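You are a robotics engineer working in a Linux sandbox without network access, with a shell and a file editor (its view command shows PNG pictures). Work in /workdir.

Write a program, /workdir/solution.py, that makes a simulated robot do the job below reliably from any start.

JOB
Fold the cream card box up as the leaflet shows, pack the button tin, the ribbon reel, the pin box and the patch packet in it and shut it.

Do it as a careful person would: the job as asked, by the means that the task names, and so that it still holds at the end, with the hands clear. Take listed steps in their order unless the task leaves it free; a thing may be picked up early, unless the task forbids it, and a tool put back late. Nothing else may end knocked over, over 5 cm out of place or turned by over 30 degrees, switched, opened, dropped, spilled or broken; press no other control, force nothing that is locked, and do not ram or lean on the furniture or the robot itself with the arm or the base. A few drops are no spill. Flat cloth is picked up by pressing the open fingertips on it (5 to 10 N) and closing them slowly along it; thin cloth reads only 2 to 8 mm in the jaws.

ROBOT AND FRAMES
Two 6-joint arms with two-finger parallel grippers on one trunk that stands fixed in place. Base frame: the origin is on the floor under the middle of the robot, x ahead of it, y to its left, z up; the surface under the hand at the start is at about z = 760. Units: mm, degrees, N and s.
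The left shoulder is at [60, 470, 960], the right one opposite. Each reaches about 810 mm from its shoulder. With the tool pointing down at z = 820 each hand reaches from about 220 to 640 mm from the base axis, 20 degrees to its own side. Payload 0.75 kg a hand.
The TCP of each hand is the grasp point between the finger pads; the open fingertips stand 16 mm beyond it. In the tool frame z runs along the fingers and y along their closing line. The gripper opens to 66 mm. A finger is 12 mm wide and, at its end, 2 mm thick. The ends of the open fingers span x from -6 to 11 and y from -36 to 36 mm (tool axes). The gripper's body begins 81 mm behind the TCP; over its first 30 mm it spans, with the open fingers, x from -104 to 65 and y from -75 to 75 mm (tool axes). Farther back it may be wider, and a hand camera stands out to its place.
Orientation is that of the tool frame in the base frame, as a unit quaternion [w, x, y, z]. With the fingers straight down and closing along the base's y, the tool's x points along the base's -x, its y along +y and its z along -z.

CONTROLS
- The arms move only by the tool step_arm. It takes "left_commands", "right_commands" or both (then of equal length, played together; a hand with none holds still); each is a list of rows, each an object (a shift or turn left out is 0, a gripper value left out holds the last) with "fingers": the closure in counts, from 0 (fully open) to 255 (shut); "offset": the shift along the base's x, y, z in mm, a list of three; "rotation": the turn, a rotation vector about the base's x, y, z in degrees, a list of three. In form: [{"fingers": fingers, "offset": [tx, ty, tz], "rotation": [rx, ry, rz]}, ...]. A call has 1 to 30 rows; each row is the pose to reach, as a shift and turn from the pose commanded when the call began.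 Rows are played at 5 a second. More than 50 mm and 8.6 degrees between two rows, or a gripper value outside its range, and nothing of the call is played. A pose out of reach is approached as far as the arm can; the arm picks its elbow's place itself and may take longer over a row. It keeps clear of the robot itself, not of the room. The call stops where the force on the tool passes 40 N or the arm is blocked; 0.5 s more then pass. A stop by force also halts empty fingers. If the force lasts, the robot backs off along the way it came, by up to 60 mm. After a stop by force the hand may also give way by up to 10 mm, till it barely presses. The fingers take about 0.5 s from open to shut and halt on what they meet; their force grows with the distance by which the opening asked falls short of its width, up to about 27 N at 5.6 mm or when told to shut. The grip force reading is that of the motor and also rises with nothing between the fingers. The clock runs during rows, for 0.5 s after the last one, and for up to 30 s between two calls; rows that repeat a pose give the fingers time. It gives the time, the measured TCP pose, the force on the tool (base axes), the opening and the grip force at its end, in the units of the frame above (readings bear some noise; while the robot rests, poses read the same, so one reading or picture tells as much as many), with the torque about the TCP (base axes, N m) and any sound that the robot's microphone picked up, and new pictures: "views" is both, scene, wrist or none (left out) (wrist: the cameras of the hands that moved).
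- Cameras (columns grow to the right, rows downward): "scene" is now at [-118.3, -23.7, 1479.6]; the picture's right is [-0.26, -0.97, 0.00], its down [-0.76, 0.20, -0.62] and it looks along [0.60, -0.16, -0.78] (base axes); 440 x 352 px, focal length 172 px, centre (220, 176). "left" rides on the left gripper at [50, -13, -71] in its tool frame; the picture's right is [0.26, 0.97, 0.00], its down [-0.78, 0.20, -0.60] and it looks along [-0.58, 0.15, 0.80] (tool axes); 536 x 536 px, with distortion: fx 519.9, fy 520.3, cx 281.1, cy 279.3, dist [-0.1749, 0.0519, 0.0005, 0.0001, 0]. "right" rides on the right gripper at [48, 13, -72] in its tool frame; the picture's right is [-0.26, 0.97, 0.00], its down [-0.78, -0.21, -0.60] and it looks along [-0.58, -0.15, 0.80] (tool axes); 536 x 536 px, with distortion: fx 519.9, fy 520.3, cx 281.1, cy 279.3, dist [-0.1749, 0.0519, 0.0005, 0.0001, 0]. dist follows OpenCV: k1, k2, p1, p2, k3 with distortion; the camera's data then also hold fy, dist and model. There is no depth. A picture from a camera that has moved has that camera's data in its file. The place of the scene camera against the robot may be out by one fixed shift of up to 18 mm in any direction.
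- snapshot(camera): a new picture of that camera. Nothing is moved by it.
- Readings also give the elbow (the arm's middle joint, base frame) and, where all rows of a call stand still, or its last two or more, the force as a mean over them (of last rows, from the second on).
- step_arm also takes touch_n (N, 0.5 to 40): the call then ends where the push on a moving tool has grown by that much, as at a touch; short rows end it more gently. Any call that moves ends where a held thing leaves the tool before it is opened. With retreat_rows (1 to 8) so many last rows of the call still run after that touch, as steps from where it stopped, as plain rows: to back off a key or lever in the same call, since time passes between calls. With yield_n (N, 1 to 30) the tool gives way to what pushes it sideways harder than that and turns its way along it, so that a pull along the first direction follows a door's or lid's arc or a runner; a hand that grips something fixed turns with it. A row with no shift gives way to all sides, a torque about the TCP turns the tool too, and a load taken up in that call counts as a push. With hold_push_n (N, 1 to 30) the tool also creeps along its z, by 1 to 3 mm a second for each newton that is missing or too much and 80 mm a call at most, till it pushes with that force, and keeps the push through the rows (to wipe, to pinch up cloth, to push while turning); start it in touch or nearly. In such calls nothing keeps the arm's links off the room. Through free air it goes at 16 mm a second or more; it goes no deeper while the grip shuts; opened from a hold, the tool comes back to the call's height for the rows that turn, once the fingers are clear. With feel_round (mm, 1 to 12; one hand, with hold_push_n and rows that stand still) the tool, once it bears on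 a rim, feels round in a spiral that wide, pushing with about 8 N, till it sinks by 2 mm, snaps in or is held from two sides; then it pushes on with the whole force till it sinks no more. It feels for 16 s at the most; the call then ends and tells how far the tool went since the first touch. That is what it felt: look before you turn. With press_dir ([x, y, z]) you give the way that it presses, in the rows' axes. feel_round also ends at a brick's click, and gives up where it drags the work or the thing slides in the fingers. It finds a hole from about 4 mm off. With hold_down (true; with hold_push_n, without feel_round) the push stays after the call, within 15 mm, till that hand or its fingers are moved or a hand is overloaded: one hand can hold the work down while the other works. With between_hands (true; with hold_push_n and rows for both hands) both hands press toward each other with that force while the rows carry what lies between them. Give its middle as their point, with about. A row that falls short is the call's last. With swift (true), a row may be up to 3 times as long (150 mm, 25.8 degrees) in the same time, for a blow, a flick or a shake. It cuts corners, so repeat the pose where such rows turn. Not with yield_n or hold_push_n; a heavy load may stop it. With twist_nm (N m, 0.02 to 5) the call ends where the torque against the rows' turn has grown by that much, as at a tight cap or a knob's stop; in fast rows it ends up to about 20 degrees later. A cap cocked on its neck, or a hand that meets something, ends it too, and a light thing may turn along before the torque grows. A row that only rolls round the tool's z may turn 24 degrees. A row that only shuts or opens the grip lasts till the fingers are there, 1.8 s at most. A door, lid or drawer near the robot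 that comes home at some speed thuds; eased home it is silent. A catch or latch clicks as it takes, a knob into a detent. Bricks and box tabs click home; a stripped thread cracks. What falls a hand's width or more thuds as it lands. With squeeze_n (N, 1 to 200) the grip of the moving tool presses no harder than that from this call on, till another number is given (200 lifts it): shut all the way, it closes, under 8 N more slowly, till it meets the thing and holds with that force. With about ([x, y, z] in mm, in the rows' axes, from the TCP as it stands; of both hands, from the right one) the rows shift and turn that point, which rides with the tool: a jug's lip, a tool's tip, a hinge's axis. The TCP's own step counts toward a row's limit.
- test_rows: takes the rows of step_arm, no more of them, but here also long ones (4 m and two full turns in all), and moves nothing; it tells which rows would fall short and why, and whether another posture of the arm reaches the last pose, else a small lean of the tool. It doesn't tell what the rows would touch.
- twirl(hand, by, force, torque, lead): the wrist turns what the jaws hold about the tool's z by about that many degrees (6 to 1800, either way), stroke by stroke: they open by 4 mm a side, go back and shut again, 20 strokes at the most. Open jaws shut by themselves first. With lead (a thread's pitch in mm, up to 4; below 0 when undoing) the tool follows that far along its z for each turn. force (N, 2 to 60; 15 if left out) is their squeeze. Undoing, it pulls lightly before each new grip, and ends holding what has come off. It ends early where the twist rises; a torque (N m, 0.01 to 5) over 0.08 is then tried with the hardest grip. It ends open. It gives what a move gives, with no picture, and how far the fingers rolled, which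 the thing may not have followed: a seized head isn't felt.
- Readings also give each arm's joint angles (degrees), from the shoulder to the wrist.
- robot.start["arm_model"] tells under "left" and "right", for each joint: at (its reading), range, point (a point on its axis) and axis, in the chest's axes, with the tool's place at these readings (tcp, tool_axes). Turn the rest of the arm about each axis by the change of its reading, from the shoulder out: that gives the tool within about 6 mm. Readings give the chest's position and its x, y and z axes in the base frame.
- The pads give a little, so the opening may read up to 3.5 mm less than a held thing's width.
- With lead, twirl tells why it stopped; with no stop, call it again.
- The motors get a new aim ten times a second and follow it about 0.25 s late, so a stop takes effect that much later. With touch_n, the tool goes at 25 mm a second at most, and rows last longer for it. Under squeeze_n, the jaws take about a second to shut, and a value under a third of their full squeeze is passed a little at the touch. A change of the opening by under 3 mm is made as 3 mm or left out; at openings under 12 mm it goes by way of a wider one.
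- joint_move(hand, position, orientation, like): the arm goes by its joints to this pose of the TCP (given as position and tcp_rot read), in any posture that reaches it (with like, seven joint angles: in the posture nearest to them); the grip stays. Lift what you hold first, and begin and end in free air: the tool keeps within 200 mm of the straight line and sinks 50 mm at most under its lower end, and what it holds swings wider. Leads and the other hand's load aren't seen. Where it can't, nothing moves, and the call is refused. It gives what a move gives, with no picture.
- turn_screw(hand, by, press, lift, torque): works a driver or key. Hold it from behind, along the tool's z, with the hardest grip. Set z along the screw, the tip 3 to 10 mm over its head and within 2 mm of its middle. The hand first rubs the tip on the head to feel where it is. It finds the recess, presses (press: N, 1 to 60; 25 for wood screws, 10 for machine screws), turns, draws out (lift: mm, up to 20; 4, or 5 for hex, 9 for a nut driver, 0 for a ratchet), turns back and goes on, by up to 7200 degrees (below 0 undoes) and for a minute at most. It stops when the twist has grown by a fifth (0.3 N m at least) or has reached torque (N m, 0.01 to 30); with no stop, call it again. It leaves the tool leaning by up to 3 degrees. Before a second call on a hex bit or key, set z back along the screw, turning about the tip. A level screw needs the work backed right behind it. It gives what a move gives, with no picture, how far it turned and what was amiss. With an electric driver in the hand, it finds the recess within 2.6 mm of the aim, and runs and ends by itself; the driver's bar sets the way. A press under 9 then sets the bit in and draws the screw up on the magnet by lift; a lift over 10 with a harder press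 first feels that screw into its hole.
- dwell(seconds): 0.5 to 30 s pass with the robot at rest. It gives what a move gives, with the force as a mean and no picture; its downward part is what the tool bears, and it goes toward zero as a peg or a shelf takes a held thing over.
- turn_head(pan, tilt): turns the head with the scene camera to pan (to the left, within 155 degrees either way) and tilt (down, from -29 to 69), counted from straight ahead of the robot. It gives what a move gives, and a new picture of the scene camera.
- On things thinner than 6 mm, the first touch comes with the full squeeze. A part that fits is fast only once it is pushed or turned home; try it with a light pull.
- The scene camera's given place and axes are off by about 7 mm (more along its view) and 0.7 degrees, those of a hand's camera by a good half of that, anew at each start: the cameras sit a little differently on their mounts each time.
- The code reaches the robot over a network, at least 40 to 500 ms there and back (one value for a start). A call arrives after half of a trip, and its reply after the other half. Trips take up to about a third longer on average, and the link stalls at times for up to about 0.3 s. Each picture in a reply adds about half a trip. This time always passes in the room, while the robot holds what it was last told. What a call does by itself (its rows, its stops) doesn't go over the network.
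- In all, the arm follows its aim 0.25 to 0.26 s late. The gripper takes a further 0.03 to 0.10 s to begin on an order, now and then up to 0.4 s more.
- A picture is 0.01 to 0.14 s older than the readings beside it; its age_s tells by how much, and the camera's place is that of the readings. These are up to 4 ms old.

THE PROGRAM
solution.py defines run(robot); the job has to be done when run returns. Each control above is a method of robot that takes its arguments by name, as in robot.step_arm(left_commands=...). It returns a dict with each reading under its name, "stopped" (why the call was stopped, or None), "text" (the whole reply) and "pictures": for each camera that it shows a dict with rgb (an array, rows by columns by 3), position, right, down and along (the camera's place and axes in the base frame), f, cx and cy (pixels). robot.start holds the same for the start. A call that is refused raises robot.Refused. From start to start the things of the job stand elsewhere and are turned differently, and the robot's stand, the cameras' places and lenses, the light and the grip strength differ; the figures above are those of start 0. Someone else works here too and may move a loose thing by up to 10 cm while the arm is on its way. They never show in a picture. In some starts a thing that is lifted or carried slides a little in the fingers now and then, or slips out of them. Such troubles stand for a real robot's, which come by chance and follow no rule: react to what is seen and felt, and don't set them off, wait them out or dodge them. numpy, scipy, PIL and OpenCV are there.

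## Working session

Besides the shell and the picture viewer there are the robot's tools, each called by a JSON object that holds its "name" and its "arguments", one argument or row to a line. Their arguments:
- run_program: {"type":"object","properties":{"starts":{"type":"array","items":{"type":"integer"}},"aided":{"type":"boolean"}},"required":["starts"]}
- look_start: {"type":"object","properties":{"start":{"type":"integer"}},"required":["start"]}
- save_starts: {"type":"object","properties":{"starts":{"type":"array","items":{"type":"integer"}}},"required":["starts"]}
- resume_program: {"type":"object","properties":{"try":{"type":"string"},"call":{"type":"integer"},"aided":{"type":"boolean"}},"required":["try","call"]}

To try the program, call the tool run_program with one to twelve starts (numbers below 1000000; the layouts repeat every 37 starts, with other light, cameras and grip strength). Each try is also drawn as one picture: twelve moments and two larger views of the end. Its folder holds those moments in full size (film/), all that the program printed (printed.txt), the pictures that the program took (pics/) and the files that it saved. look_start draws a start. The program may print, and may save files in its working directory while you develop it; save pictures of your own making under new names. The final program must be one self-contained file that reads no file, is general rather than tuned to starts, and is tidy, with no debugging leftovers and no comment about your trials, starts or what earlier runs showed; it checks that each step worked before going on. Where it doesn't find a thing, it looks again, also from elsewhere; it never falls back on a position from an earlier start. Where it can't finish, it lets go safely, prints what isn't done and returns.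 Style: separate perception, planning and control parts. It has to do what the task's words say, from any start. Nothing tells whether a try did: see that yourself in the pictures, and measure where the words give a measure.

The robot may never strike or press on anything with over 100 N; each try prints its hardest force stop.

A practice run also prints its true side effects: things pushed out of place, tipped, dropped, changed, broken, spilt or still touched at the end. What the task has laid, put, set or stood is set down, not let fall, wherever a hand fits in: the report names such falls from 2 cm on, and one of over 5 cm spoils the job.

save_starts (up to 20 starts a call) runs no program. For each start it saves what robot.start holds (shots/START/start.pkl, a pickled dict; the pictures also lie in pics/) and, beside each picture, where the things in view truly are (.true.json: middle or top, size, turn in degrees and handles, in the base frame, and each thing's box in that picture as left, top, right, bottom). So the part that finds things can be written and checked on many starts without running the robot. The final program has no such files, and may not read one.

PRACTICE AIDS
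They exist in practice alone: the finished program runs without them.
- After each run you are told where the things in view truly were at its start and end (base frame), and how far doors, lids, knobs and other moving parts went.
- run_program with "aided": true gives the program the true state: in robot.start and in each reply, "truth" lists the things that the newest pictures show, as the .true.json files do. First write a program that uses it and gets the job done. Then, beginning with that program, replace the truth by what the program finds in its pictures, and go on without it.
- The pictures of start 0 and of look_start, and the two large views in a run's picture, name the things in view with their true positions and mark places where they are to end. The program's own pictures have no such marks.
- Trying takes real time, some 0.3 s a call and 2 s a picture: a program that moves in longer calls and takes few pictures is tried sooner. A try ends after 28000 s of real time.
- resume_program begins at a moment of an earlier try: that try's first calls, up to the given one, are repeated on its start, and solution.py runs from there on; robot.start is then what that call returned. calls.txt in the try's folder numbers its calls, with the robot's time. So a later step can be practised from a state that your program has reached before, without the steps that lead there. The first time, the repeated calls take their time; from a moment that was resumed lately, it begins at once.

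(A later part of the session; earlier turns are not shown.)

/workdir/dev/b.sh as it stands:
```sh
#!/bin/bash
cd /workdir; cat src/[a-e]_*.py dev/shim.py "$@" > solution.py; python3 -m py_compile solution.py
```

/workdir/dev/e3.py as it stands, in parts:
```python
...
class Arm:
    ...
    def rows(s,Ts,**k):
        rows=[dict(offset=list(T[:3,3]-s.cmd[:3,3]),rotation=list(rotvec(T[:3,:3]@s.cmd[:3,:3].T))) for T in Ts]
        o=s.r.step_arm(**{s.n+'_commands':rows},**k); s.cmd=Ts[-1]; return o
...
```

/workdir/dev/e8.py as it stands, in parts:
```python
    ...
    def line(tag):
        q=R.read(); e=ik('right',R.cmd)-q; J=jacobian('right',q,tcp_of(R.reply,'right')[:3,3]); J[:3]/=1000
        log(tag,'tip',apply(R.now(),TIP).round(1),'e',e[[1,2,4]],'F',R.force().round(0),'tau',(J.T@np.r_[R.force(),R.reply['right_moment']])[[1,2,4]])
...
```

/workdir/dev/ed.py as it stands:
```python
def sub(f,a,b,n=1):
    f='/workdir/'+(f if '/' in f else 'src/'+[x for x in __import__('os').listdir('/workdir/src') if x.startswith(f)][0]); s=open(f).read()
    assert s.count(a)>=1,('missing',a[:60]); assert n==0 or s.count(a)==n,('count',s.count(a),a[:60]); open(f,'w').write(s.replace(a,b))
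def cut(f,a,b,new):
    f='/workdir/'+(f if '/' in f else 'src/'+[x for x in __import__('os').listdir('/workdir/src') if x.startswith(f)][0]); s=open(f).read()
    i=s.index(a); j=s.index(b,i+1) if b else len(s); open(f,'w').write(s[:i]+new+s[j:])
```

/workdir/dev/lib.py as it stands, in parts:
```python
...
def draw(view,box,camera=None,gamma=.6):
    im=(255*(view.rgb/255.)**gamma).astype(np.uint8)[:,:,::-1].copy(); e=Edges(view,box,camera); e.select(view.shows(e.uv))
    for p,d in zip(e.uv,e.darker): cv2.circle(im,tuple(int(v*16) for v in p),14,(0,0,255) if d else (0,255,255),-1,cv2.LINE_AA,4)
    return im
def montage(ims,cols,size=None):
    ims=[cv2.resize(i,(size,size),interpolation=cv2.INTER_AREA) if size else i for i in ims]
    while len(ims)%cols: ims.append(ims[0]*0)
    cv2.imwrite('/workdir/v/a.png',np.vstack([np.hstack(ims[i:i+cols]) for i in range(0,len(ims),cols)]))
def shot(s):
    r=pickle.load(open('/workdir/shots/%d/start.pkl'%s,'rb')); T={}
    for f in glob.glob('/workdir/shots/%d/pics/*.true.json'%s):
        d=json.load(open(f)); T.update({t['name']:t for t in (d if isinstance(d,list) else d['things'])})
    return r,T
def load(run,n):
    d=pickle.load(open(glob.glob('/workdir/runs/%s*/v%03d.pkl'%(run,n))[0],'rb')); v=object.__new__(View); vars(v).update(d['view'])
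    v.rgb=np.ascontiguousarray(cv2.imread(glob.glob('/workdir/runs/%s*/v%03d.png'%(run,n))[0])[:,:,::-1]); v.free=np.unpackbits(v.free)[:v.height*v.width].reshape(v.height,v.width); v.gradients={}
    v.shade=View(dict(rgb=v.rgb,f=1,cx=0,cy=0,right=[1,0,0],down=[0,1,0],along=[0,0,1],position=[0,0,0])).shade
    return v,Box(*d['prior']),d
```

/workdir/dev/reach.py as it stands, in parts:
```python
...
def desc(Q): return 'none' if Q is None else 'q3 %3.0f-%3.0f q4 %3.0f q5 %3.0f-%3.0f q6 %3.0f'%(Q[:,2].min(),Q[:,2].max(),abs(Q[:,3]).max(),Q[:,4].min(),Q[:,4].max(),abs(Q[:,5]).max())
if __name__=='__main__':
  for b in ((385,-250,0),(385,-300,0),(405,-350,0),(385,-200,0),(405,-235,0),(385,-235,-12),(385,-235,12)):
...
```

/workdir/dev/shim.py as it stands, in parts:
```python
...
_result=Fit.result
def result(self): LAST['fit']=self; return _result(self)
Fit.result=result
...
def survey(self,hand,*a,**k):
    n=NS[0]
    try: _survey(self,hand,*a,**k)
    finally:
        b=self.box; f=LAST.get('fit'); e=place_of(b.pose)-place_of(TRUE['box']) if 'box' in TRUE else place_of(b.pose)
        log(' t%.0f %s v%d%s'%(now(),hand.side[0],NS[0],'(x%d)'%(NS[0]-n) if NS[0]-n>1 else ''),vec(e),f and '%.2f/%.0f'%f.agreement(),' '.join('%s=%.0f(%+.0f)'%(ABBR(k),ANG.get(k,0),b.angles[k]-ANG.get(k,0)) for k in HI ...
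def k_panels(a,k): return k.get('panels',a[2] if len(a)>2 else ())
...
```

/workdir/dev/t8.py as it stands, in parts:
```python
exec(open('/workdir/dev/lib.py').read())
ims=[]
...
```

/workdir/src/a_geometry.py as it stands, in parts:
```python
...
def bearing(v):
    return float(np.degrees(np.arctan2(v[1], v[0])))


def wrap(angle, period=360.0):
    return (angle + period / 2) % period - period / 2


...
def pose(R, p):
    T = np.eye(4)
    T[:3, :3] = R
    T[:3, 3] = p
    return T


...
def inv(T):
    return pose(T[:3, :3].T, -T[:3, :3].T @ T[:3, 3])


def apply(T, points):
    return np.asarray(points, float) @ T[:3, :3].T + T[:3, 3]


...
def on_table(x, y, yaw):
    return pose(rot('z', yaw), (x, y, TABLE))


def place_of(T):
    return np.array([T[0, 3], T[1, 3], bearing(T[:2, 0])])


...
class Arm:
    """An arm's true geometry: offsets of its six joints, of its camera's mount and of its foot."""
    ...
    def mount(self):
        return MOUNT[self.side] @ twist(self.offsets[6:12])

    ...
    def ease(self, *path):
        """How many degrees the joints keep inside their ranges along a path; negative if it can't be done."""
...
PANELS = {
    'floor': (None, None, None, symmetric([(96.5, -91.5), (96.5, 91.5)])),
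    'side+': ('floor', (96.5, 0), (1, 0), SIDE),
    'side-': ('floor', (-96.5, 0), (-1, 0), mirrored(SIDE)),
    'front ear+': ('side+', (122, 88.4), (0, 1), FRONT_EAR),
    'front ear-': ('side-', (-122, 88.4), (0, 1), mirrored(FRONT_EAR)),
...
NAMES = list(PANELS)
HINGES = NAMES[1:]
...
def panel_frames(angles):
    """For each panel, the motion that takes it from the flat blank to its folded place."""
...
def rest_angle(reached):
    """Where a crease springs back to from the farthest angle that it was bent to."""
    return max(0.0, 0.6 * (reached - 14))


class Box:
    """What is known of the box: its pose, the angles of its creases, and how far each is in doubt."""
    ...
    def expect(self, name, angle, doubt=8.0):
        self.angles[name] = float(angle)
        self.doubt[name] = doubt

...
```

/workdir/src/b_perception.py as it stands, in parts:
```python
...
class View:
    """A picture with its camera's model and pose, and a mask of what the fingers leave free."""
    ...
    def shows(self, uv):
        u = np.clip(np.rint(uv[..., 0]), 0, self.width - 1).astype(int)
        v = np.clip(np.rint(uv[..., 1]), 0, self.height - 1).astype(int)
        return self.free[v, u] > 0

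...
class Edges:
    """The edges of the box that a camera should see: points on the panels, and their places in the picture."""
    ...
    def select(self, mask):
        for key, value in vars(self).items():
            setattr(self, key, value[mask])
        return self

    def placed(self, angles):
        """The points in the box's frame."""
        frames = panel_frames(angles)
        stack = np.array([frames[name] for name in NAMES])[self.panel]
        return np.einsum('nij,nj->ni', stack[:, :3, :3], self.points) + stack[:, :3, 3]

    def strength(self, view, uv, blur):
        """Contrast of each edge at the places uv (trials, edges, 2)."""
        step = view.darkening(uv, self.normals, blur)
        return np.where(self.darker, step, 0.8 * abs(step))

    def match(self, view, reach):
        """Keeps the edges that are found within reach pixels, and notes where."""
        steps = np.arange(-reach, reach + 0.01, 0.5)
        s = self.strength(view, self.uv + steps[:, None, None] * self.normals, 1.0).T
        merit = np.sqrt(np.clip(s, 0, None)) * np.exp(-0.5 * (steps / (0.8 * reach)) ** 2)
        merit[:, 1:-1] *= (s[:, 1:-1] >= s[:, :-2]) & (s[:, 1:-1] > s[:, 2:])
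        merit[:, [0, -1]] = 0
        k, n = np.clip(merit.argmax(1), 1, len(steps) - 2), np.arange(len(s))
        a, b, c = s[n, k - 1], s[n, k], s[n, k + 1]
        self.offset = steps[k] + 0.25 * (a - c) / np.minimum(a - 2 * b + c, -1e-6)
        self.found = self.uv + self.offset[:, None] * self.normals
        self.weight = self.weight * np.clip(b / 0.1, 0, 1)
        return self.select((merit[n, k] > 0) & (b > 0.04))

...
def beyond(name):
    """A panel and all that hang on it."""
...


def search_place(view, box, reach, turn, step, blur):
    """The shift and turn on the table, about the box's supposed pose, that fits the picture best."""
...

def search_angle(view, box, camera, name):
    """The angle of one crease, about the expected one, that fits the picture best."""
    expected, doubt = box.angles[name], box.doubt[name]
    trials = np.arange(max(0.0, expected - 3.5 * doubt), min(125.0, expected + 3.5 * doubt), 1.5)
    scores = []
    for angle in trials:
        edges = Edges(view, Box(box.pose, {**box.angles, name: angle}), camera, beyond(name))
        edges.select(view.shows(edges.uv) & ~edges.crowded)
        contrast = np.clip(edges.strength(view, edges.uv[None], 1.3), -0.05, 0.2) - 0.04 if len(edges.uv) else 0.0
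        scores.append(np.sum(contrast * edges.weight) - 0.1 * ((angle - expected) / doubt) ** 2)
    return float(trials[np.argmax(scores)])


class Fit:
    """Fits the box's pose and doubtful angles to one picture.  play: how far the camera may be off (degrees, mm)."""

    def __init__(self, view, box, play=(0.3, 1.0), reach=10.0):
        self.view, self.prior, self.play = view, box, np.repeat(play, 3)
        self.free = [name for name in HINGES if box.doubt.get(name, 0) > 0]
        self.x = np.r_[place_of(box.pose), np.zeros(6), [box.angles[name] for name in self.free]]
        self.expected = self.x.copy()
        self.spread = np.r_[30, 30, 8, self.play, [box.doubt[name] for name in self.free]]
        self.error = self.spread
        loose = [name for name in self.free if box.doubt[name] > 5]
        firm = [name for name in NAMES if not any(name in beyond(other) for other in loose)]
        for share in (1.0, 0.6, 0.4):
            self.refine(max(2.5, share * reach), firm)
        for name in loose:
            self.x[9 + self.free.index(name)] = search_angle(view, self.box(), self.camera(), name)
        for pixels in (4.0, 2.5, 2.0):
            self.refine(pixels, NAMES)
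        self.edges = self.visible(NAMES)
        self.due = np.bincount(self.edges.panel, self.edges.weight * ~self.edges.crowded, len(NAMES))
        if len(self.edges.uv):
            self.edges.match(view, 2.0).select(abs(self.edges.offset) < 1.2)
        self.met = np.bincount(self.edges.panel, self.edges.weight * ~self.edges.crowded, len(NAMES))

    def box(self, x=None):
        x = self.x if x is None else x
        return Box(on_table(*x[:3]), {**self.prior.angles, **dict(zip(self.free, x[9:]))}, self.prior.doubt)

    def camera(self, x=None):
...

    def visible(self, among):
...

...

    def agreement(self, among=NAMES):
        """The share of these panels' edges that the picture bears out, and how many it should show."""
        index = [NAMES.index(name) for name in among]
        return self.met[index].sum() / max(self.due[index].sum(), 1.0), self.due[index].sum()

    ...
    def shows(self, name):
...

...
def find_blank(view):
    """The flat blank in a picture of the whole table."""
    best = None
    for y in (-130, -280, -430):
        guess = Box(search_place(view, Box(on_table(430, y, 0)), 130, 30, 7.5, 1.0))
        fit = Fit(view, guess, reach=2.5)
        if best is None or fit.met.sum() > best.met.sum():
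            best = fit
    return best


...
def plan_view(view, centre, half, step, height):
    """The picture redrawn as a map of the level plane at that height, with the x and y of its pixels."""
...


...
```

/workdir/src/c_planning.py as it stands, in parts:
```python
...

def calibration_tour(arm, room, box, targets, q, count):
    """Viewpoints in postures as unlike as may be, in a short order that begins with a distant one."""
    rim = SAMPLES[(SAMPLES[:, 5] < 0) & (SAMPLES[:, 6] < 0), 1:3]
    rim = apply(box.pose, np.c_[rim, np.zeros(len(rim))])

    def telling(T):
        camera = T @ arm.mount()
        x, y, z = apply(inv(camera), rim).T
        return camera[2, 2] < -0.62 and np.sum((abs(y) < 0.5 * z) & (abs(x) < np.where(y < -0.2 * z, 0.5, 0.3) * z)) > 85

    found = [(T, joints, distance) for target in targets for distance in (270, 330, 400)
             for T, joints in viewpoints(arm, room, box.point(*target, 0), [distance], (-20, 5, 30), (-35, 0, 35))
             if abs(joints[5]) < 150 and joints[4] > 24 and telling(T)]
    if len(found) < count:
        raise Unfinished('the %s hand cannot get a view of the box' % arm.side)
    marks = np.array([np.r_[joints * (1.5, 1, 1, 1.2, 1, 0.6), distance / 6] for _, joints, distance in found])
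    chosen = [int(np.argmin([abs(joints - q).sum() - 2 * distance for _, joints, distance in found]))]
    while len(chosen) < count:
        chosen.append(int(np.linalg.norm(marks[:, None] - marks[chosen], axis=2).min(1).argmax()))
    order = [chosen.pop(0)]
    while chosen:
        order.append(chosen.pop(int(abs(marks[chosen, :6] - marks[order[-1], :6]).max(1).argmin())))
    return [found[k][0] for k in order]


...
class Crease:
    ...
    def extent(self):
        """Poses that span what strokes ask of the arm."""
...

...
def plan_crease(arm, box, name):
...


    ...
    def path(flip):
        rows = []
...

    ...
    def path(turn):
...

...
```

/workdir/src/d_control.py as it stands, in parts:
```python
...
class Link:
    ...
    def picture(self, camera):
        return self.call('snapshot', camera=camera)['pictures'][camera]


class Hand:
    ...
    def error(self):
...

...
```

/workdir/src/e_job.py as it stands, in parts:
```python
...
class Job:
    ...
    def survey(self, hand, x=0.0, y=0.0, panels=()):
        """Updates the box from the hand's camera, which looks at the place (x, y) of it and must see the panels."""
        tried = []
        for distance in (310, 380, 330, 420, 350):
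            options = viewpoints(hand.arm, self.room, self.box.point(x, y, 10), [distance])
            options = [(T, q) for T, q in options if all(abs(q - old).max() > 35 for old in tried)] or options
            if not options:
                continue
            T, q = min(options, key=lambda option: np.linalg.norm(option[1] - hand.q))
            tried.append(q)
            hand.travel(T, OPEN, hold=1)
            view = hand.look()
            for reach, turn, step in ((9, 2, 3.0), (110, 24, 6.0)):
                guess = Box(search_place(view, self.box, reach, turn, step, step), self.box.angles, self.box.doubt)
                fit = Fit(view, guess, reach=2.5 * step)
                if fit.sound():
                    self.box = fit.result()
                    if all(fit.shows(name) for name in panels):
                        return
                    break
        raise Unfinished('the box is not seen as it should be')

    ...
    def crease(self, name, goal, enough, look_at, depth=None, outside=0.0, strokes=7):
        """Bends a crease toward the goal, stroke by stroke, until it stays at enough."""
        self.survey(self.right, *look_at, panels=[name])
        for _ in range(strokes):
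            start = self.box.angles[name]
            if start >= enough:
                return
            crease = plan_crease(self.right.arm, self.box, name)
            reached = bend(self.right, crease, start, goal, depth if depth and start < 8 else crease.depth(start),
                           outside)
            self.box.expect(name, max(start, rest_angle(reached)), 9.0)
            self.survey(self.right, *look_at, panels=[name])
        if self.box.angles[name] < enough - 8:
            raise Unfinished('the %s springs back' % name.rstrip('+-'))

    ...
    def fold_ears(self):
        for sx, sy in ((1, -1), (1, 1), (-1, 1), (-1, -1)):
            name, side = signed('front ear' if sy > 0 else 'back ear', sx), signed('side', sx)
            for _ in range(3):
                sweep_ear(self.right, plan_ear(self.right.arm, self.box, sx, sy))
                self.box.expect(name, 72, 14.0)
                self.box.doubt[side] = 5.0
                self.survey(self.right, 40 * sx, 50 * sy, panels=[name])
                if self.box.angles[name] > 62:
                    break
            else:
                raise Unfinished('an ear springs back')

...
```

```bash
cd /workdir; cat > dev/p1.py <<'E'
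from ed import *
cut('b','def search_angle','class Fit','''def search_angle(view, box, camera, name):
    """The angle of one crease that fits the picture best; the expected one is favoured a little."""
    trials = np.arange(-12.0, 125.0, 1.5)
    scores = -np.minimum(0.1 * ((trials - box.angles[name]) / box.doubt[name]) ** 2, 1.0)
    for k, angle in enumerate(trials):
        edges = Edges(view, Box(box.pose, {**box.angles, name: angle}), camera, beyond(name))
        edges.select(view.shows(edges.uv) & ~edges.crowded)
        if len(edges.uv):
            scores[k] += (np.clip(edges.strength(view, edges.uv[None], 1.3), -0.05, 0.2) - 0.05)[0] @ edges.weight
    return float(trials[np.argmax(scores)])


''')
E
cd dev; python3 p1.py; cd ..; cat > dev/ev.py <<'E'
import sys; sys.path.insert(0,'/workdir/dev')
from lib import *
ABBR=lambda k:k.replace('front ear','fe').replace('back ear','be').replace('side','s').replace('wing','w')
def ev(run,ns=None,show=False):
    ims=[]
    for f in sorted(glob.glob('/workdir/runs/%s*/v*.pkl'%run)):
        n=int(f[-7:-4])
        if ns and n not in ns: continue
        v,b,d=load(run,n)
        if not ns and not any(b.doubt.values()): continue
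        T,A=d['true']; t=time.time()
        g=Box(search_place(v,b,9,2,3.,3.),b.angles,b.doubt); fit=Fit(v,g,reach=7.5); r=fit.box()
        print(run,n,place_of(r.pose)-place_of(T),'%.2f/%.0f'%fit.agreement(),' '.join('%s=%.0f(%+.0f p%.0f %.2f/%.0f)'%(ABBR(k),A.get(k,0),r.angles[k]-A.get(k,0),b.angles[k],*fit.agreement(beyond(k))) for k in HINGES if b.doubt.get(k,0)>5 or abs(r.angles[k]-A.get(k,0))>4),'%.1fs'%(time.time()-t))
        ims.append(draw(v,r,fit.camera()))
    if show: montage(ims,min(3,len(ims)))
if __name__=='__main__':
    ev(sys.argv[1],[int(x) for x in sys.argv[2:]],len(sys.argv)>2)
E
ls runs | tail -8; for r in 059_start19 060_start12 060_start18; do python3 dev/ev.py $r; done 2>&1 | cut -c1-170
```

```text
057_start19
058_start19
059_start12
059_start16
059_start26
060_start12
060_start18
060_start26
060_start12 25 [ 4.6 -2.9 -0.9] 1.00/102 s+=0(-1 p0 1.00/58) 0.2s
060_start12 26 [ 3.9 -3.3 -0.5] 0.98/105 s+=0(-0 p0 1.00/58) 0.2s
060_start12 27 [ 4.4 -3.  -0.1] 0.99/104 s+=0(-0 p0 1.00/59) 0.2s
060_start12 28 [ 7.3 -2.8 -0.3] 0.77/158 s+=0(+37 p18 0.79/66) 0.3s
060_start12 29 [ 5.  -2.3 -0.7] 0.96/114 s+=-0(-0 p59 0.98/48) 0.2s
060_start12 30 [ 6.1 -2.1 -0.7] 0.44/294 s+=-0(+61 p61 0.19/168) 0.2s
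060_start12 31 [ 5.8 -2.2 -0.6] 0.53/156 s+=-0(+62 p61 0.18/77) 0.1s
060_start12 32 [ 6.4 -1.6 -0.5] 0.70/218 s+=-0(+57 p61 0.47/86) 0.1s
060_start12 33 [ 5.2 -3.3 -0.8] 0.95/110 s+=-0(-0 p86 0.98/42) 0.2s
060_start12 34 [ 6.4 -2.  -1. ] 0.44/292 s+=-0(+63 p63 0.20/168) 0.1s
060_start12 35 [ 6.4 -2.6 -0.8] 0.67/155 s+=-0(+61 p63 0.47/77) 0.1s
060_start12 36 [ 5.7 -3.  -0.6] 0.97/113 s+=-0(-0 p61 0.98/46) 0.3s
060_start12 37 [ 6.3 -2.2 -0.7] 0.44/294 s+=-0(+61 p61 0.18/168) 0.1s
060_start12 38 [ 6.  -2.2 -0.6] 0.64/156 s+=-0(+65 p61 0.44/79) 0.1s
060_start12 39 [ 7.5 -2.  -0.5] 0.76/206 s+=-0(+73 p65 0.64/84) 0.2s
060_start12 40 [ 4.9 -1.4 -0.6] 0.54/122 s+=-0(+75 p73 0.77/24) 0.1s
060_start12 41 [ 2.9 -4.3 -0.6] 0.58/198 s+=-0(+71 p73 0.55/94) 0.2s
060_start12 42 [ 5.4 -3.4 -0.5] 0.42/119 s+=-0(+68 p71 0.79/13) 0.1s
060_start12 43 [ 6.3 -4.2 -0.5] 0.68/332 s+=-0(+70 p71 0.21/61) 0.2s
060_start12 44 [ 6.9 -3.  -0.6] 0.70/188 s+=-0(+72 p70 0.66/29) 0.1s
060_start12 45 [ 6.  -3.  -0.1] 0.82/248 s+=0(+73 p72 0.50/53) s-=23(-0 p22 0.91/92) 0.3s
060_start12 46 [ 5.4 -2.9  0. ] 0.70/318 s+=0(+73 p73 0.50/52) s-=38(-0 p38 0.75/146) 0.3s
060_start12 47 [ 4.6 -2.4 -0.9] 0.75/233 s+=0(+74 p73 0.41/52) s-=73(+1 p83 0.84/112) 0.3s
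060_start12 48 [-7.9 -2.6 -2.3] 0.59/204 s+=0(+73 p74 0.24/11) s-=82(+8 p89 0.50/105) fe-=-10(+10 p0 0.44/16) be-=-10(+10 p0 0.56/18) 0.3s
060_start12 49 [-18.8  -1.   -1.5] 0.14/236 s+=0(+73 p73 0.03/100) s-=81(+7 p89 0.21/90) fe-=-10(+10 p0 0.00/0) be+=1(+64 p72 0.03/44) be-=-10(+10 p0 0.25/36) 0.3s
060_start12 50 [-9.1 -0.7 -0.9] 0.19/359 s+=0(+79 p73 0.34/118) s-=81(+11 p89 0.18/120) fe-=-10(+10 p0 0.25/43) be+=1(-9 p72 0.18/38) be-=-10(+10 p0 0.28/36) 0.3s
060_start12 51 [-23.8   1.   -2.7] 0.11/280 s+=0(+69 p73 0.04/118) s-=81(+6 p89 0.12/44) fe-=-10(+10 p0 0.00/0) be+=1(+80 p72 0.07/44) be-=-10(+10 p0 0.13/29) 0.3s
060_start12 52 [ 5.9 -5.1 -0.8] 0.55/308 s+=0(+88 p80 0.45/169) fe-=-10(+10 p0 0.00/0) be+=1(+85 p83 0.18/36) be-=-10(+10 p0 0.35/26) 0.2s
060_start12 53 [  4.2 -14.8  -1.3] 0.36/328 s+=0(+86 p88 0.15/171) fe-=-10(+10 p0 0.00/0) be+=1(+86 p86 0.08/40) be-=-10(+10 p0 0.28/40) 0.2s
```

```bash
cd /workdir; python3 dev/ev.py 060_start12 28 29 47 | cut -c1-120
```

```text
060_start12 28 [ 7.3 -2.8 -0.3] 0.77/158 s+=0(+37 p18 0.79/66) 0.3s
060_start12 29 [ 5.  -2.3 -0.7] 0.96/114 s+=-0(-0 p59 0.98/48) 0.3s
060_start12 47 [ 4.6 -2.4 -0.9] 0.75/233 s+=0(+74 p73 0.41/52) s-=73(+1 p83 0.84/112) 0.3s
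```

View /workdir/v/a.png

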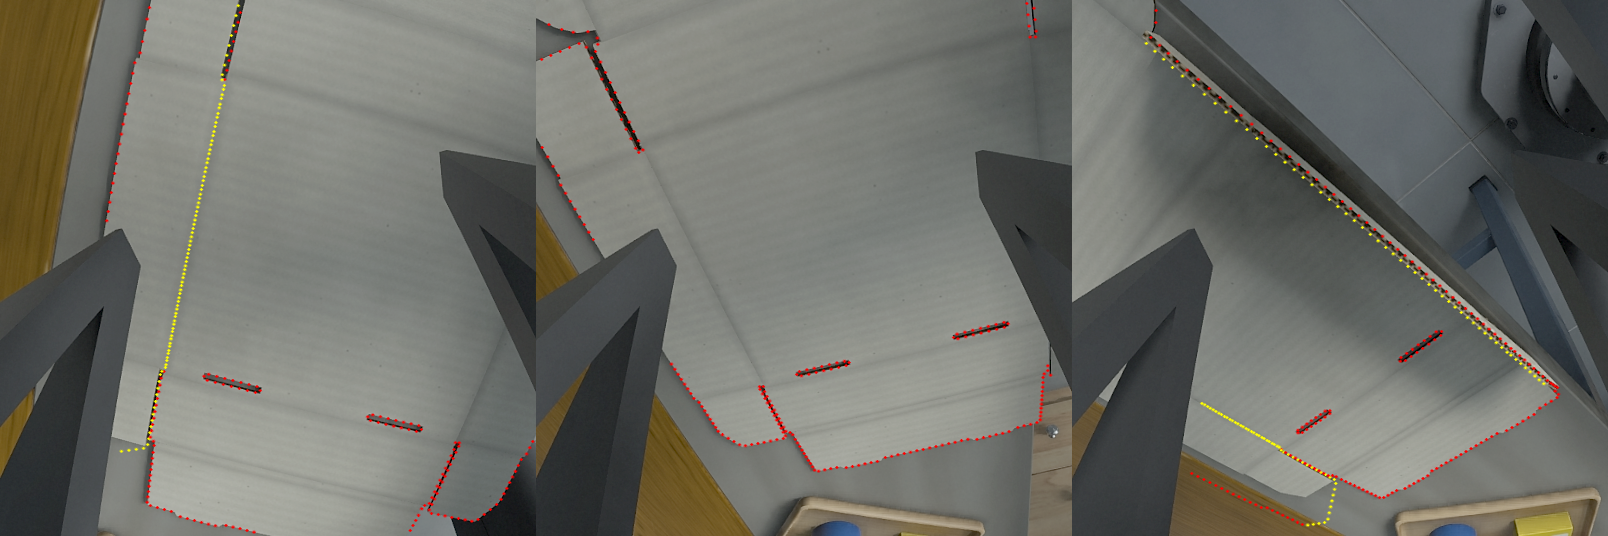

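```bash
cd /workdir; cat > dev/p1.py <<'E'
from ed import *
sub('b',"""        edges.select(view.shows(edges.uv) & ~edges.crowded)
        if len(edges.uv):
            scores[k] += (np.clip(edges.strength(view, edges.uv[None], 1.3), -0.05, 0.2) - 0.05)[0] @ edges.weight
""","""        edges.select(view.shows(edges.uv) & ~edges.crowded & edges.swing_with(name))
        if len(edges.uv):
            scores[k] += (np.clip(edges.strength(view, edges.uv[None], 1.3), -0.03, 0.15) - 0.06)[0] @ edges.weight
""")
sub('b',"""    def placed(self, angles):
""",'''    def swing_with(self, name):
        """Which points lie far enough beyond a crease to tell its angle."""
        _, middle, outward, _ = PANELS[name]
        hanging = np.isin(self.panel, [NAMES.index(far) for far in beyond(name)])
        return hanging & ((self.points[:, :2] - middle) @ outward > 18)

    def placed(self, angles):
''')
cut('b',"        self.edges = self.visible(NAMES)\n","    def box(self, x=None)","""        self.due, self.edges = self.visible(NAMES), self.visible(NAMES)
        if len(self.edges.uv):
            self.edges.match(view, 2.0).select(abs(self.edges.offset) < 1.2)

""")
cut('b',"    def agreement(self","    def result(self)",'''    def agreement(self, name=None):
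        """The share of the edges, or of those that tell one angle, that the picture bears out, and their number."""
        met, due = [edges.weight @ (~edges.crowded & (edges.swing_with(name) if name else True))
                    for edges in (self.edges, self.due)]
        return met / max(due, 1.0), due

    def sound(self):
        """Whether the picture settles the box's pose."""
        share, due = self.agreement()
        return share > 0.66 and due > 50 and self.error[:2].max() < 3.0 and self.error[2] < 0.8

    def shows(self, name):
        share, due = self.agreement(name)
        return share > 0.55 and due > 6

''')
sub('b',"fit.met.sum() > best.met.sum()","np.prod(fit.agreement()) > np.prod(best.agreement())")
sub('b',"""        self.weight = self.weight * np.clip(b / 0.1, 0, 1)
""","""        self.weight = self.weight * np.clip(b / 0.1, 0, 1)
""")
sub('c',"def calibration_tour(",'''def slant(box, name, camera):
    """How far a camera is from looking along a panel.  From far off that line, two angles look alike."""
    parent, middle, outward, _ = PANELS[name]
    x, y, z = apply(inv(box.pose @ panel_frames(box.angles)[parent]), camera[:3, 3]) - (*middle, 0)
    out = np.dot((x, y), outward)
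    return abs(bearing((out, z)) - min(box.angles[name], 40)) * min(1.0, np.hypot(out, z) / 150)


def calibration_tour(''')
sub('e',"""            T, q = min(options, key=lambda option: np.linalg.norm(option[1] - hand.q))
""","""            T, q = min(options, key=lambda option: np.linalg.norm(option[1] - hand.q) + 6 * sum(
                max(0.0, slant(self.box, name, option[0] @ hand.arm.mount()) - 62) for name in panels
                if self.box.doubt.get(name, 0) > 5))
""")
sub('e',"""            self.box.expect(name, max(start, rest_angle(reached)), 9.0)
""","""            self.box.expect(name, max(start, rest_angle(reached)), 9.0)
            self.box.doubt.update({far: 4.0 for far in beyond(name)[1:]})
""")
sub('dev/ev.py',"fit.agreement(beyond(k))","fit.agreement(k)")
sub('dev/shim.py',"'%s=%.0f(%+.0f)'%(ABBR(k),ANG.get(k,0),b.angles[k]-ANG.get(k,0))","'%s=%.0f(%+.0f %.1f)'%(ABBR(k),ANG.get(k,0),b.angles[k]-ANG.get(k,0),f.agreement(k)[0] if f else 0)")
E
cd dev; python3 p1.py; cd ..; python3 dev/ev.py 060_start12 25 28 30 31 32 35 39 45 46 47 48| cut -c1-170; dev/b.sh
```

```text
060_start12 25 [ 4.6 -2.9 -0.9] 1.00/102 s+=0(-1 p0 1.00/48) 0.2s
060_start12 28 [ 5.1 -2.2 -0.5] 0.87/124 s+=0(+16 p18 0.96/23) 0.2s
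060_start12 30 [ 6.1 -2.1 -0.7] 0.44/294 s+=-0(+61 p61 0.00/120) 0.1s
060_start12 31 [ 5.8 -2.2 -0.6] 0.53/156 s+=-0(+62 p61 0.00/39) 0.1s
060_start12 32 [ 6.4 -1.6 -0.5] 0.70/218 s+=-0(+57 p61 0.39/51) 0.1s
060_start12 35 [ 6.4 -2.6 -0.8] 0.67/155 s+=-0(+61 p63 0.31/39) 0.1s
060_start12 39 [ 7.5 -2.  -0.5] 0.76/206 s+=-0(+73 p65 0.62/50) 0.1s
060_start12 45 [ 6.  -3.  -0.1] 0.82/248 s+=0(+73 p72 0.42/29) s-=23(-0 p22 1.00/61) 0.3s
060_start12 46 [ 5.4 -2.9  0. ] 0.70/318 s+=0(+73 p73 0.43/29) s-=38(-0 p38 0.78/97) 0.3s
060_start12 47 [ 4.6 -2.4 -0.9] 0.75/233 s+=0(+74 p73 0.40/29) s-=73(+1 p83 0.84/112) 0.3s
060_start12 48 [-7.9 -2.6 -2.3] 0.59/204 s+=0(+73 p74 0.00/4) s-=82(+8 p89 0.50/104) fe-=-10(+10 p0 0.50/8) be-=-10(+10 p0 0.50/12) 0.3s
```

{"name": "run_program", "arguments": {
  "starts": [12,18,26],
  "aided": true
}}

```text
start 12: the program ran to its end; ended at 339 s after 180 calls; force stops 1, the hardest at 40 N; side effects: none; picture: runs/061_start12/film.png
truly, at the start (base frame, mm): cream card box middle [510.0, -403.0, 761.0], turned -179.0 degrees; button tin middle [482.0, -32.0, 774.0], turned 145.0 degrees; cream card box inside top [510.0, -404.0, 763.0], turned -179.0 degrees; ribbon reel middle [461.0, 87.0, 774.0], turned 145.0 degrees; pin box middle [412.0, 17.0, 773.0], turned 145.0 degrees; patch packet middle [531.0, 38.0, 774.0], turned 145.0 degrees; cream card box right front ear middle [386.0, -286.0, 761.0], turned to -0.0 degrees (shut 90.0, open 0.0); cream card box right side middle [388.0, -404.0, 761.0], turned to 0.0 degrees (shut 90.0, open 0.0); wooden tray middle [472.0, 28.0, 766.0], turned 145.0 degrees; cream card box front wall middle [508.0, -285.0, 761.0], turned to -0.0 degrees (shut 90.0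, open 0.0); cream card box wall top middle [508.0, -256.0, 761.0], turned to 0.0 degrees (shut 90.0, open 0.0); cream card box inner wall middle [508.0, -228.0, 761.0], turned to 0.0 degrees (shut 90.0, open 0.0); cream card box right back ear middle [389.0, -521.0, 761.0], turned to 0.0 degrees (shut 90.0, open 0.0); blue shorts middle [419.0, 291.0, 791.0], its own corners (two of the hem, then the upper outer ends) [[370.0, 307.0, 761.0], [412.0, 191.0, 761.0], [453.0, 240.0, 761.0], [450.0, 285.0, 761.0]], the middle of its top edge [512.0, 321.0, 765.0], 26% lying open; cream card box back wall middle [511.0, -520.0, 761.0], turned to -0.0 degrees (shut 90.0, open 0.0); cream card box left front ear middle [630.0, -284.0, 761.0], turned to -0.0 degrees (shut 90.0, open 0.0)
truly, at the end (base frame, mm): cream card box middle [376.0, -343.0, 762.0], turned -179.0 degrees; button tin middle [482.0, -32.0, 774.0], turned 145.0 degrees; cream card box inside top [376.0, -345.0, 763.0], turned -179.0 degrees; ribbon reel middle [461.0, 87.0, 774.0], turned 145.0 degrees; pin box middle [412.0, 17.0, 773.0], turned 145.0 degrees; patch packet middle [531.0, 38.0, 774.0], turned 145.0 degrees; cream card box front wall middle [373.0, -226.0, 762.0], turned to 0.0 degrees (shut 90.0, open 0.0); cream card box wall top middle [373.0, -197.0, 762.0], turned to 0.1 degrees (shut 90.0, open 0.0); cream card box right front ear middle [251.0, -228.0, 761.0], turned to -0.3 degrees (shut 90.0, open 0.0); cream card box inner wall middle [372.0, -169.0, 762.0], turned to 0.1 degrees (shut 90.0, open 0.0); cream card box left front ear middle [479.0, -224.0, 786.0], turned to -14.1 degrees (shut 90.0, open 0.0); blue shorts middle [419.0, 291.0, 791.0], its own corners (two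 of the hem, then the upper outer ends) [[370.0, 307.0, 761.0], [412.0, 191.0, 761.0], [453.0, 240.0, 761.0], [450.0, 285.0, 761.0]], the middle of its top edge [512.0, 321.0, 765.0], 26% lying open; cream card box right side middle [254.0, -346.0, 761.0], turned to -0.0 degrees (shut 90.0, open 0.0); cream card box left side middle [475.0, -341.0, 787.0], turned to 84.7 degrees (shut 90.0, open 0.0); cream card box back wall middle [378.0, -460.0, 761.0], turned to -0.0 degrees (shut 90.0, open 0.0); cream card box right back ear middle [256.0, -462.0, 761.0], turned to -0.0 degrees (shut 90.0, open 0.0)
truly, parts that move: cream card box right front ear turns from 90 (shut) to 0 (open) degrees: -0 at the start, -0.3 to -0 on the way, -0.3 at the end; cream card box right side turns from 90 (shut) to 0 (open) degrees: 0 at the start, 0 to 0 on the way, -0 at the end; cream card box front wall turns from 90 (shut) to 0 (open) degrees: -0 at the start, -0 to 0.1 on the way, 0 at the end; cream card box wall top turns from 90 (shut) to 0 (open) degrees: 0 at the start, 0 to 0.1 on the way, 0.1 at the end; cream card box inner wall turns from 90 (shut) to 0 (open) degrees: 0 at the start, 0 to 0.1 on the way, 0.1 at the end; cream card box right back ear turns from 90 (shut) to 0 (open) degrees: 0 at the start, 0 to 0 on the way, -0 at the end; cream card box back wall turns from 90 (shut) to 0 (open) degrees: -0 at the start, -0 to -0 on the way, -0 at the end; cream card box left front ear turns from 90 (shut) to 0 (open) degrees: -0 at the start, -36.6 to -0 on the way, -14.1 at the end
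FAIL the box is not seen as it should be

start 18: the program ran to its end; ended at 174 s after 92 calls; force stops 0; side effects: none; picture: runs/061_start18/film.png
truly, at the start (base frame, mm): cream card box middle [416.0, -153.0, 761.0], turned -159.0 degrees; button tin middle [375.0, 130.0, 774.0], turned 102.0 degrees; cream card box inside top [417.0, -154.0, 763.0], turned -159.0 degrees; ribbon reel middle [441.0, 232.0, 774.0], turned 102.0 degrees; pin box middle [357.0, 214.0, 773.0], turned 102.0 degrees; patch packet middle [459.0, 148.0, 774.0], turned 102.0 degrees; cream card box front wall middle [374.0, -43.0, 761.0], turned to -0.0 degrees (shut 90.0, open 0.0); cream card box wall top middle [364.0, -17.0, 761.0], turned to 0.0 degrees (shut 90.0, open 0.0); cream card box inner wall middle [353.0, 10.0, 761.0], turned to 0.0 degrees (shut 90.0, open 0.0); cream card box right front ear middle [260.0, -87.0, 761.0], turned to -0.0 degrees (shut 90.0, open 0.0); cream card box right side middle [302.0, -197.0, 761.0], turned to 0.0 degrees (shut 90.0, open 0.0); cream card box left front ear middle [488.0, 1.0, 761.0], turned to -0.0 degrees (shut 90.0, open 0.0); wooden tray middle [408.0, 181.0, 766.0], turned 102.0 degrees; cream card box left side middle [530.0, -109.0, 761.0], turned to -0.0 degrees (shut 90.0, open 0.0); cream card box back wall middle [459.0, -262.0, 761.0], turned to -0.0 degrees (shut 90.0, open 0.0); cream card box right back ear middle [345.0, -306.0, 761.0], turned to 0.0 degrees (shut 90.0, open 0.0)
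truly, at the end (base frame, mm): cream card box middle [422.0, -219.0, 762.0], turned -166.0 degrees; button tin middle [375.0, 130.0, 774.0], turned 102.0 degrees; cream card box inside top [422.0, -220.0, 763.0], turned -166.0 degrees; ribbon reel middle [441.0, 232.0, 774.0], turned 102.0 degrees; pin box middle [357.0, 214.0, 773.0], turned 102.0 degrees; patch packet middle [459.0, 148.0, 774.0], turned 102.0 degrees; cream card box right side middle [303.0, -248.0, 762.0], turned to -0.0 degrees (shut 90.0, open 0.0); cream card box right front ear middle [275.0, -134.0, 761.0], turned to 0.0 degrees (shut 90.0, open 0.0); cream card box right back ear middle [332.0, -362.0, 762.0], turned to 0.0 degrees (shut 90.0, open 0.0); cream card box front wall middle [393.0, -105.0, 762.0], turned to 0.0 degrees (shut 90.0, open 0.0); cream card box wall top middle [386.0, -77.0, 762.0], turned to -0.0 degrees (shut 90.0, open 0.0); cream card box inner wall middle [380.0, -49.0, 762.0], turned to -0.0 degrees (shut 90.0, open 0.0); cream card box back wall middle [450.0, -333.0, 762.0], turned to -0.0 degrees (shut 90.0, open 0.0); wooden tray middle [408.0, 181.0, 766.0], turned 102.0 degrees; cream card box right lid wing middle [370.0, -472.0, 762.0], turned to 0.0 degrees (shut 90.0, open 0.0); blue shorts middle [369.0, 541.0, 791.0], its own corners (two of the hem, then the upper outer ends) [[320.0, 557.0, 761.0], [362.0, 442.0, 761.0], [403.0, 490.0, 761.0], [400.0, 535.0, 761.0]], the middle of its top edge [462.0, 571.0, 765.0], 26% lying open
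truly, parts that move: cream card box front wall turns from 90 (shut) to 0 (open) degrees: -0 at the start, -0 to -0 on the way, 0 at the end; cream card box wall top turns from 90 (shut) to 0 (open) degrees: 0 at the start, 0 to 0 on the way, -0 at the end; cream card box inner wall turns from 90 (shut) to 0 (open) degrees: 0 at the start, 0 to 0 on the way, -0 at the end; cream card box right front ear turns from 90 (shut) to 0 (open) degrees: -0 at the start, -0 to -0 on the way, 0 at the end; cream card box right side turns from 90 (shut) to 0 (open) degrees: 0 at the start, 0 to 0 on the way, -0 at the end; cream card box left front ear turns from 90 (shut) to 0 (open) degrees: -0 at the start, -0 to -0 on the way, 0 at the end; cream card box left side turns from 90 (shut) to 0 (open) degrees: -0 at the start, -0 to -0 on the way, -0 at the end; cream card box back wall turns from 90 (shut) to 0 (open) degrees: -0 at the start, -0 to -0 on the way, -0 at the end
FAIL the blank does not go where it is slid

start 26: the program ran to its end; ended at 166 s after 88 calls; force stops 0; side effects: none; picture: runs/061_start26/film.png
truly, at the start (base frame, mm): cream card box middle [434.0, -355.0, 761.0], turned -173.0 degrees; button tin middle [349.0, 14.0, 774.0], turned 27.0 degrees; cream card box inside top [435.0, -356.0, 763.0], turned -173.0 degrees; ribbon reel middle [465.0, -23.0, 774.0], turned 27.0 degrees; pin box middle [426.0, 53.0, 773.0], turned 27.0 degrees; patch packet middle [389.0, -62.0, 774.0], turned 27.0 degrees; wooden tray middle [407.0, -4.0, 766.0], turned 27.0 degrees; cream card box back wall middle [449.0, -471.0, 761.0], turned to -0.0 degrees (shut 90.0, open 0.0); cream card box right back ear middle [328.0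, -486.0, 761.0], turned to 0.0 degrees (shut 90.0, open 0.0); cream card box right side middle [313.0, -370.0, 761.0], turned to 0.0 degrees (shut 90.0, open 0.0); cream card box lid middle [463.0, -582.0, 761.0], turned to 0.0 degrees (shut 90.0, open 0.0); cream card box right lid wing middle [353.0, -599.0, 761.0], turned to 0.0 degrees (shut 90.0, open 0.0); cream card box left back ear middle [570.0, -455.0, 761.0], turned to 0.0 degrees (shut 90.0, open 0.0); cream card box left side middle [556.0, -339.0, 761.0], turned to -0.0 degrees (shut 90.0, open 0.0); cream card box front wall middle [420.0, -238.0, 761.0], turned to -0.0 degrees (shut 90.0, open 0.0); cream card box right front ear middle [299.0, -253.0, 761.0], turned to -0.0 degrees (shut 90.0, open 0.0)
truly, at the end (base frame, mm): cream card box middle [408.0, -345.0, 762.0], turned -171.0 degrees; button tin middle [349.0, 14.0, 774.0], turned 27.0 degrees; cream card box inside top [408.0, -346.0, 763.0], turned -171.0 degrees; ribbon reel middle [465.0, -23.0, 774.0], turned 27.0 degrees; pin box middle [426.0, 53.0, 773.0], turned 27.0 degrees; patch packet middle [389.0, -62.0, 774.0], turned 27.0 degrees; cream card box right side middle [287.0, -363.0, 762.0], turned to -0.0 degrees (shut 90.0, open 0.0); cream card box right front ear middle [270.0, -247.0, 761.0], turned to 0.0 degrees (shut 90.0, open 0.0); cream card box right back ear middle [305.0, -478.0, 762.0], turned to 0.0 degrees (shut 90.0, open 0.0); cream card box front wall middle [391.0, -229.0, 762.0], turned to 0.0 degrees (shut 90.0, open 0.0); blue shorts middle [369.0, 341.0, 791.0], its own corners (two of the hem, then the upper outer ends) [[320.0, 357.0, 761.0], [362.0, 241.0, 761.0], [403.0, 290.0, 761.0], [400.0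, 335.0, 761.0]], the middle of its top edge [462.0, 371.0, 765.0], 26% lying open; cream card box wall top middle [386.0, -200.0, 762.0], turned to -0.0 degrees (shut 90.0, open 0.0); cream card box inner wall middle [382.0, -172.0, 762.0], turned to -0.0 degrees (shut 90.0, open 0.0); cream card box back wall middle [426.0, -461.0, 762.0], turned to -0.0 degrees (shut 90.0, open 0.0); cream card box left side middle [529.0, -326.0, 762.0], turned to 0.0 degrees (shut 90.0, open 0.0); cream card box right lid wing middle [332.0, -591.0, 762.0], turned to 0.0 degrees (shut 90.0, open 0.0)
truly, parts that move: cream card box back wall turns from 90 (shut) to 0 (open) degrees: -0 at the start, -0 to -0 on the way, -0 at the end; cream card box right back ear turns from 90 (shut) to 0 (open) degrees: 0 at the start, 0 to 0 on the way, 0 at the end; cream card box right side turns from 90 (shut) to 0 (open) degrees: 0 at the start, 0 to 0 on the way, -0 at the end; cream card box lid turns from 90 (shut) to 0 (open) degrees: 0 at the start, 0 to 0 on the way, 0 at the end; cream card box right lid wing turns from 90 (shut) to 0 (open) degrees: 0 at the start, 0 to 0 on the way, 0 at the end; cream card box left back ear turns from 90 (shut) to 0 (open) degrees: 0 at the start, 0 to 0 on the way, 0 at the end; cream card box left side turns from 90 (shut) to 0 (open) degrees: -0 at the start, -0 to -0 on the way, 0 at the end; cream card box front wall turns from 90 (shut) to 0 (open) degrees: -0 at the start, -0 to -0 on the way, 0 at the end
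FAIL the blank does not go where it is slid
```

```bash
cd /workdir; for r in runs/061*; do echo $r; cut -c1-150 $r/log.txt; done
```

```text
runs/061_start12
 t58 cal right [0.0 0.2 -0.1 -1.5 -1.2 0.9 0.3 -0.2 -0.1 -0.2 -1.0 -3.8] [5.1 -4.7 -0.8]
 t88 r v11 [7.2 -3.6 -0.0] 0.98/140 
 t105 r v12 [7.1 -3.0 -0.1] 0.96/108 
 t169 cal left [-1.6 0.1 -0.3 3.7 -1.9 0.8 -0.0 0.4 0.2 4.9 0.5 0.8] [7.1 -3.0 -0.1]
CK find_work 187.4 
 t189 r v30 [5.8 -2.9 -0.3] 0.96/82 s+=0(+0 1.0)
  bend 0->45 d8 lean -16
 t220 r v31 [6.0 -2.4 -0.1] 0.76/151 s+=20(+0 0.9)
  bend 20->75 d13 lean -16
 t252 r v32 [6.2 -1.4 -0.8] 0.93/176 s+=37(-0 1.0)
  STOP stopped in row 2 (right hand): the force on the tool passed its limit at 40 N (the reading
  bend 36->151 d19 lean -16
 t284 r v33 [7.9 -3.1 -0.6] 0.87/218 s+=73(+0 1.0)
  bend 73->162 d43 lean -16
 t322 r v34 [5.1 -3.0 -0.3] 0.76/246 s+=85(-0 0.7) fe+=-14(+11 0.2) be+=-14(+13 0.5)
 t339 r v39(x5) [6.8 -3.1 -0.5] 0.66/312 s-=-0(+0 0.0) be+=-14(+14 0.4)
FAIL Unfinished('the box is not seen as it should be') [('fold_sides', 1301), ('crease', 1285), ('survey', 1376), ('survey', 1220)]
END 339.1 fe+=-14 s+=85 be+=-14
runs/061_start18
 t63 cal right [-0.0 0.1 -0.3 3.8 0.5 2.8 0.0 -0.2 -0.1 3.7 1.7 -0.3] [-6.0 10.2 1.3]
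 t94 r v11 [-6.2 10.3 0.9] 0.99/149 
 t114 r v12 [-5.8 11.9 0.7] 0.99/152 
 t134 r v13 [-5.7 11.4 1.0] 0.99/143 
 t152 r v14 [-5.6 11.5 1.3] 0.99/144 
 t173 r v15 [-5.5 11.1 1.1] 0.99/146 
FAIL Unfinished('the blank does not go where it is slid') [('find_work', 1261), ('slide_blank', 1281)]
END 173.2 
runs/061_start26
 t56 cal right [0.0 -0.1 -0.1 -0.8 1.0 2.9 0.0 0.2 0.2 0.4 2.3 12.5] [-1.8 -2.4 -0.1]
 t90 r v11 [-2.5 -1.7 0.0] 0.99/140 
 t108 r v12 [-3.0 -2.3 0.1] 0.99/142 
 t127 r v13 [-2.7 -1.9 -0.6] 0.99/142 
 t146 r v14 [-2.2 -1.3 -0.7] 1.00/145 
 t165 r v15 [-2.7 -1.7 -0.8] 1.00/143 
FAIL Unfinished('the blank does not go where it is slid') [('find_work', 1261), ('slide_blank', 1281)]
END 165.1 
```

```bash
cd /workdir; cat > dev/t1.py <<'E'
import sys; sys.path.insert(0,'/workdir/dev')
from lib import *
arm=Arm('right'); ims=[]; rows=[]
for s in range(37):
    r,T=shot(s); t=T['cream card box']; c=t.get('centre',t.get('middle')); yaw=wrap(t['yaw']-180); b=Box(on_table(c[0],c[1],yaw))
    try: cr=plan_crease(arm,b,'side-'); e='%d/%d'%(cr.lean,arm.ease(*cr.extent()))
    except Unfinished: e='X'
    rows.append('%d:(%d,%d,%d)%s'%(s,c[0],c[1],yaw,e))
    if abs(yaw)>11:
        v=View(r['pictures']['scene']); im,_,x,y=plan_view(v,(450,-250),450,3.,760); im=(255*(im[::-1,::-1,::-1]/255.)**.7).astype(np.uint8).copy()
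        cv2.line(im,(0,150-33),(300,150-33),(0,0,255)); cv2.putText(im,str(s),(5,20),0,.7,(0,0,255),2); ims.append(im)
print('  '.join(rows)); montage(ims,5)
E
python3 dev/t1.py
```

```text
0:(397,-302,-6)0/11  1:(403,-307,3)0/10  2:(455,-252,2)0/10  3:(382,-309,2)0/9  4:(403,-257,9)0/13  5:(445,-250,0)0/11  6:(479,-407,-12)0/14  7:(445,-350,0)0/12  8:(501,-303,2)0/4  9:(495,-400,0)0/10  10:(394,-154,-11)0/12  11:(392,-350,16)0/7  12:(510,-403,1)0/8  13:(461,-402,10)0/12  14:(347,-204,5)0/14  15:(423,-255,3)0/15  16:(377,-151,1)0/12  17:(392,-303,-6)0/11  18:(416,-153,21)0/3  19:(395,-300,0)0/11  20:(435,-357,0)0/11  21:(445,-350,0)0/12  22:(450,-258,-2)0/11  23:(445,-350,0)0/12  24:(434,-304,2)0/13  25:(401,-251,-14)0/17  26:(434,-355,7)0/10  27:(405,-202,-2)0/14  28:(445,-250,0)0/11  29:(426,-354,1)0/10  30:(459,-405,-7)0/12  31:(367,-157,2)0/14  32:(423,-250,-6)0/16  33:(445,-350,0)0/12  34:(474,-204,-11)0/4  35:(399,-254,22)0/11  36:(389,-302,-6)0/11
```

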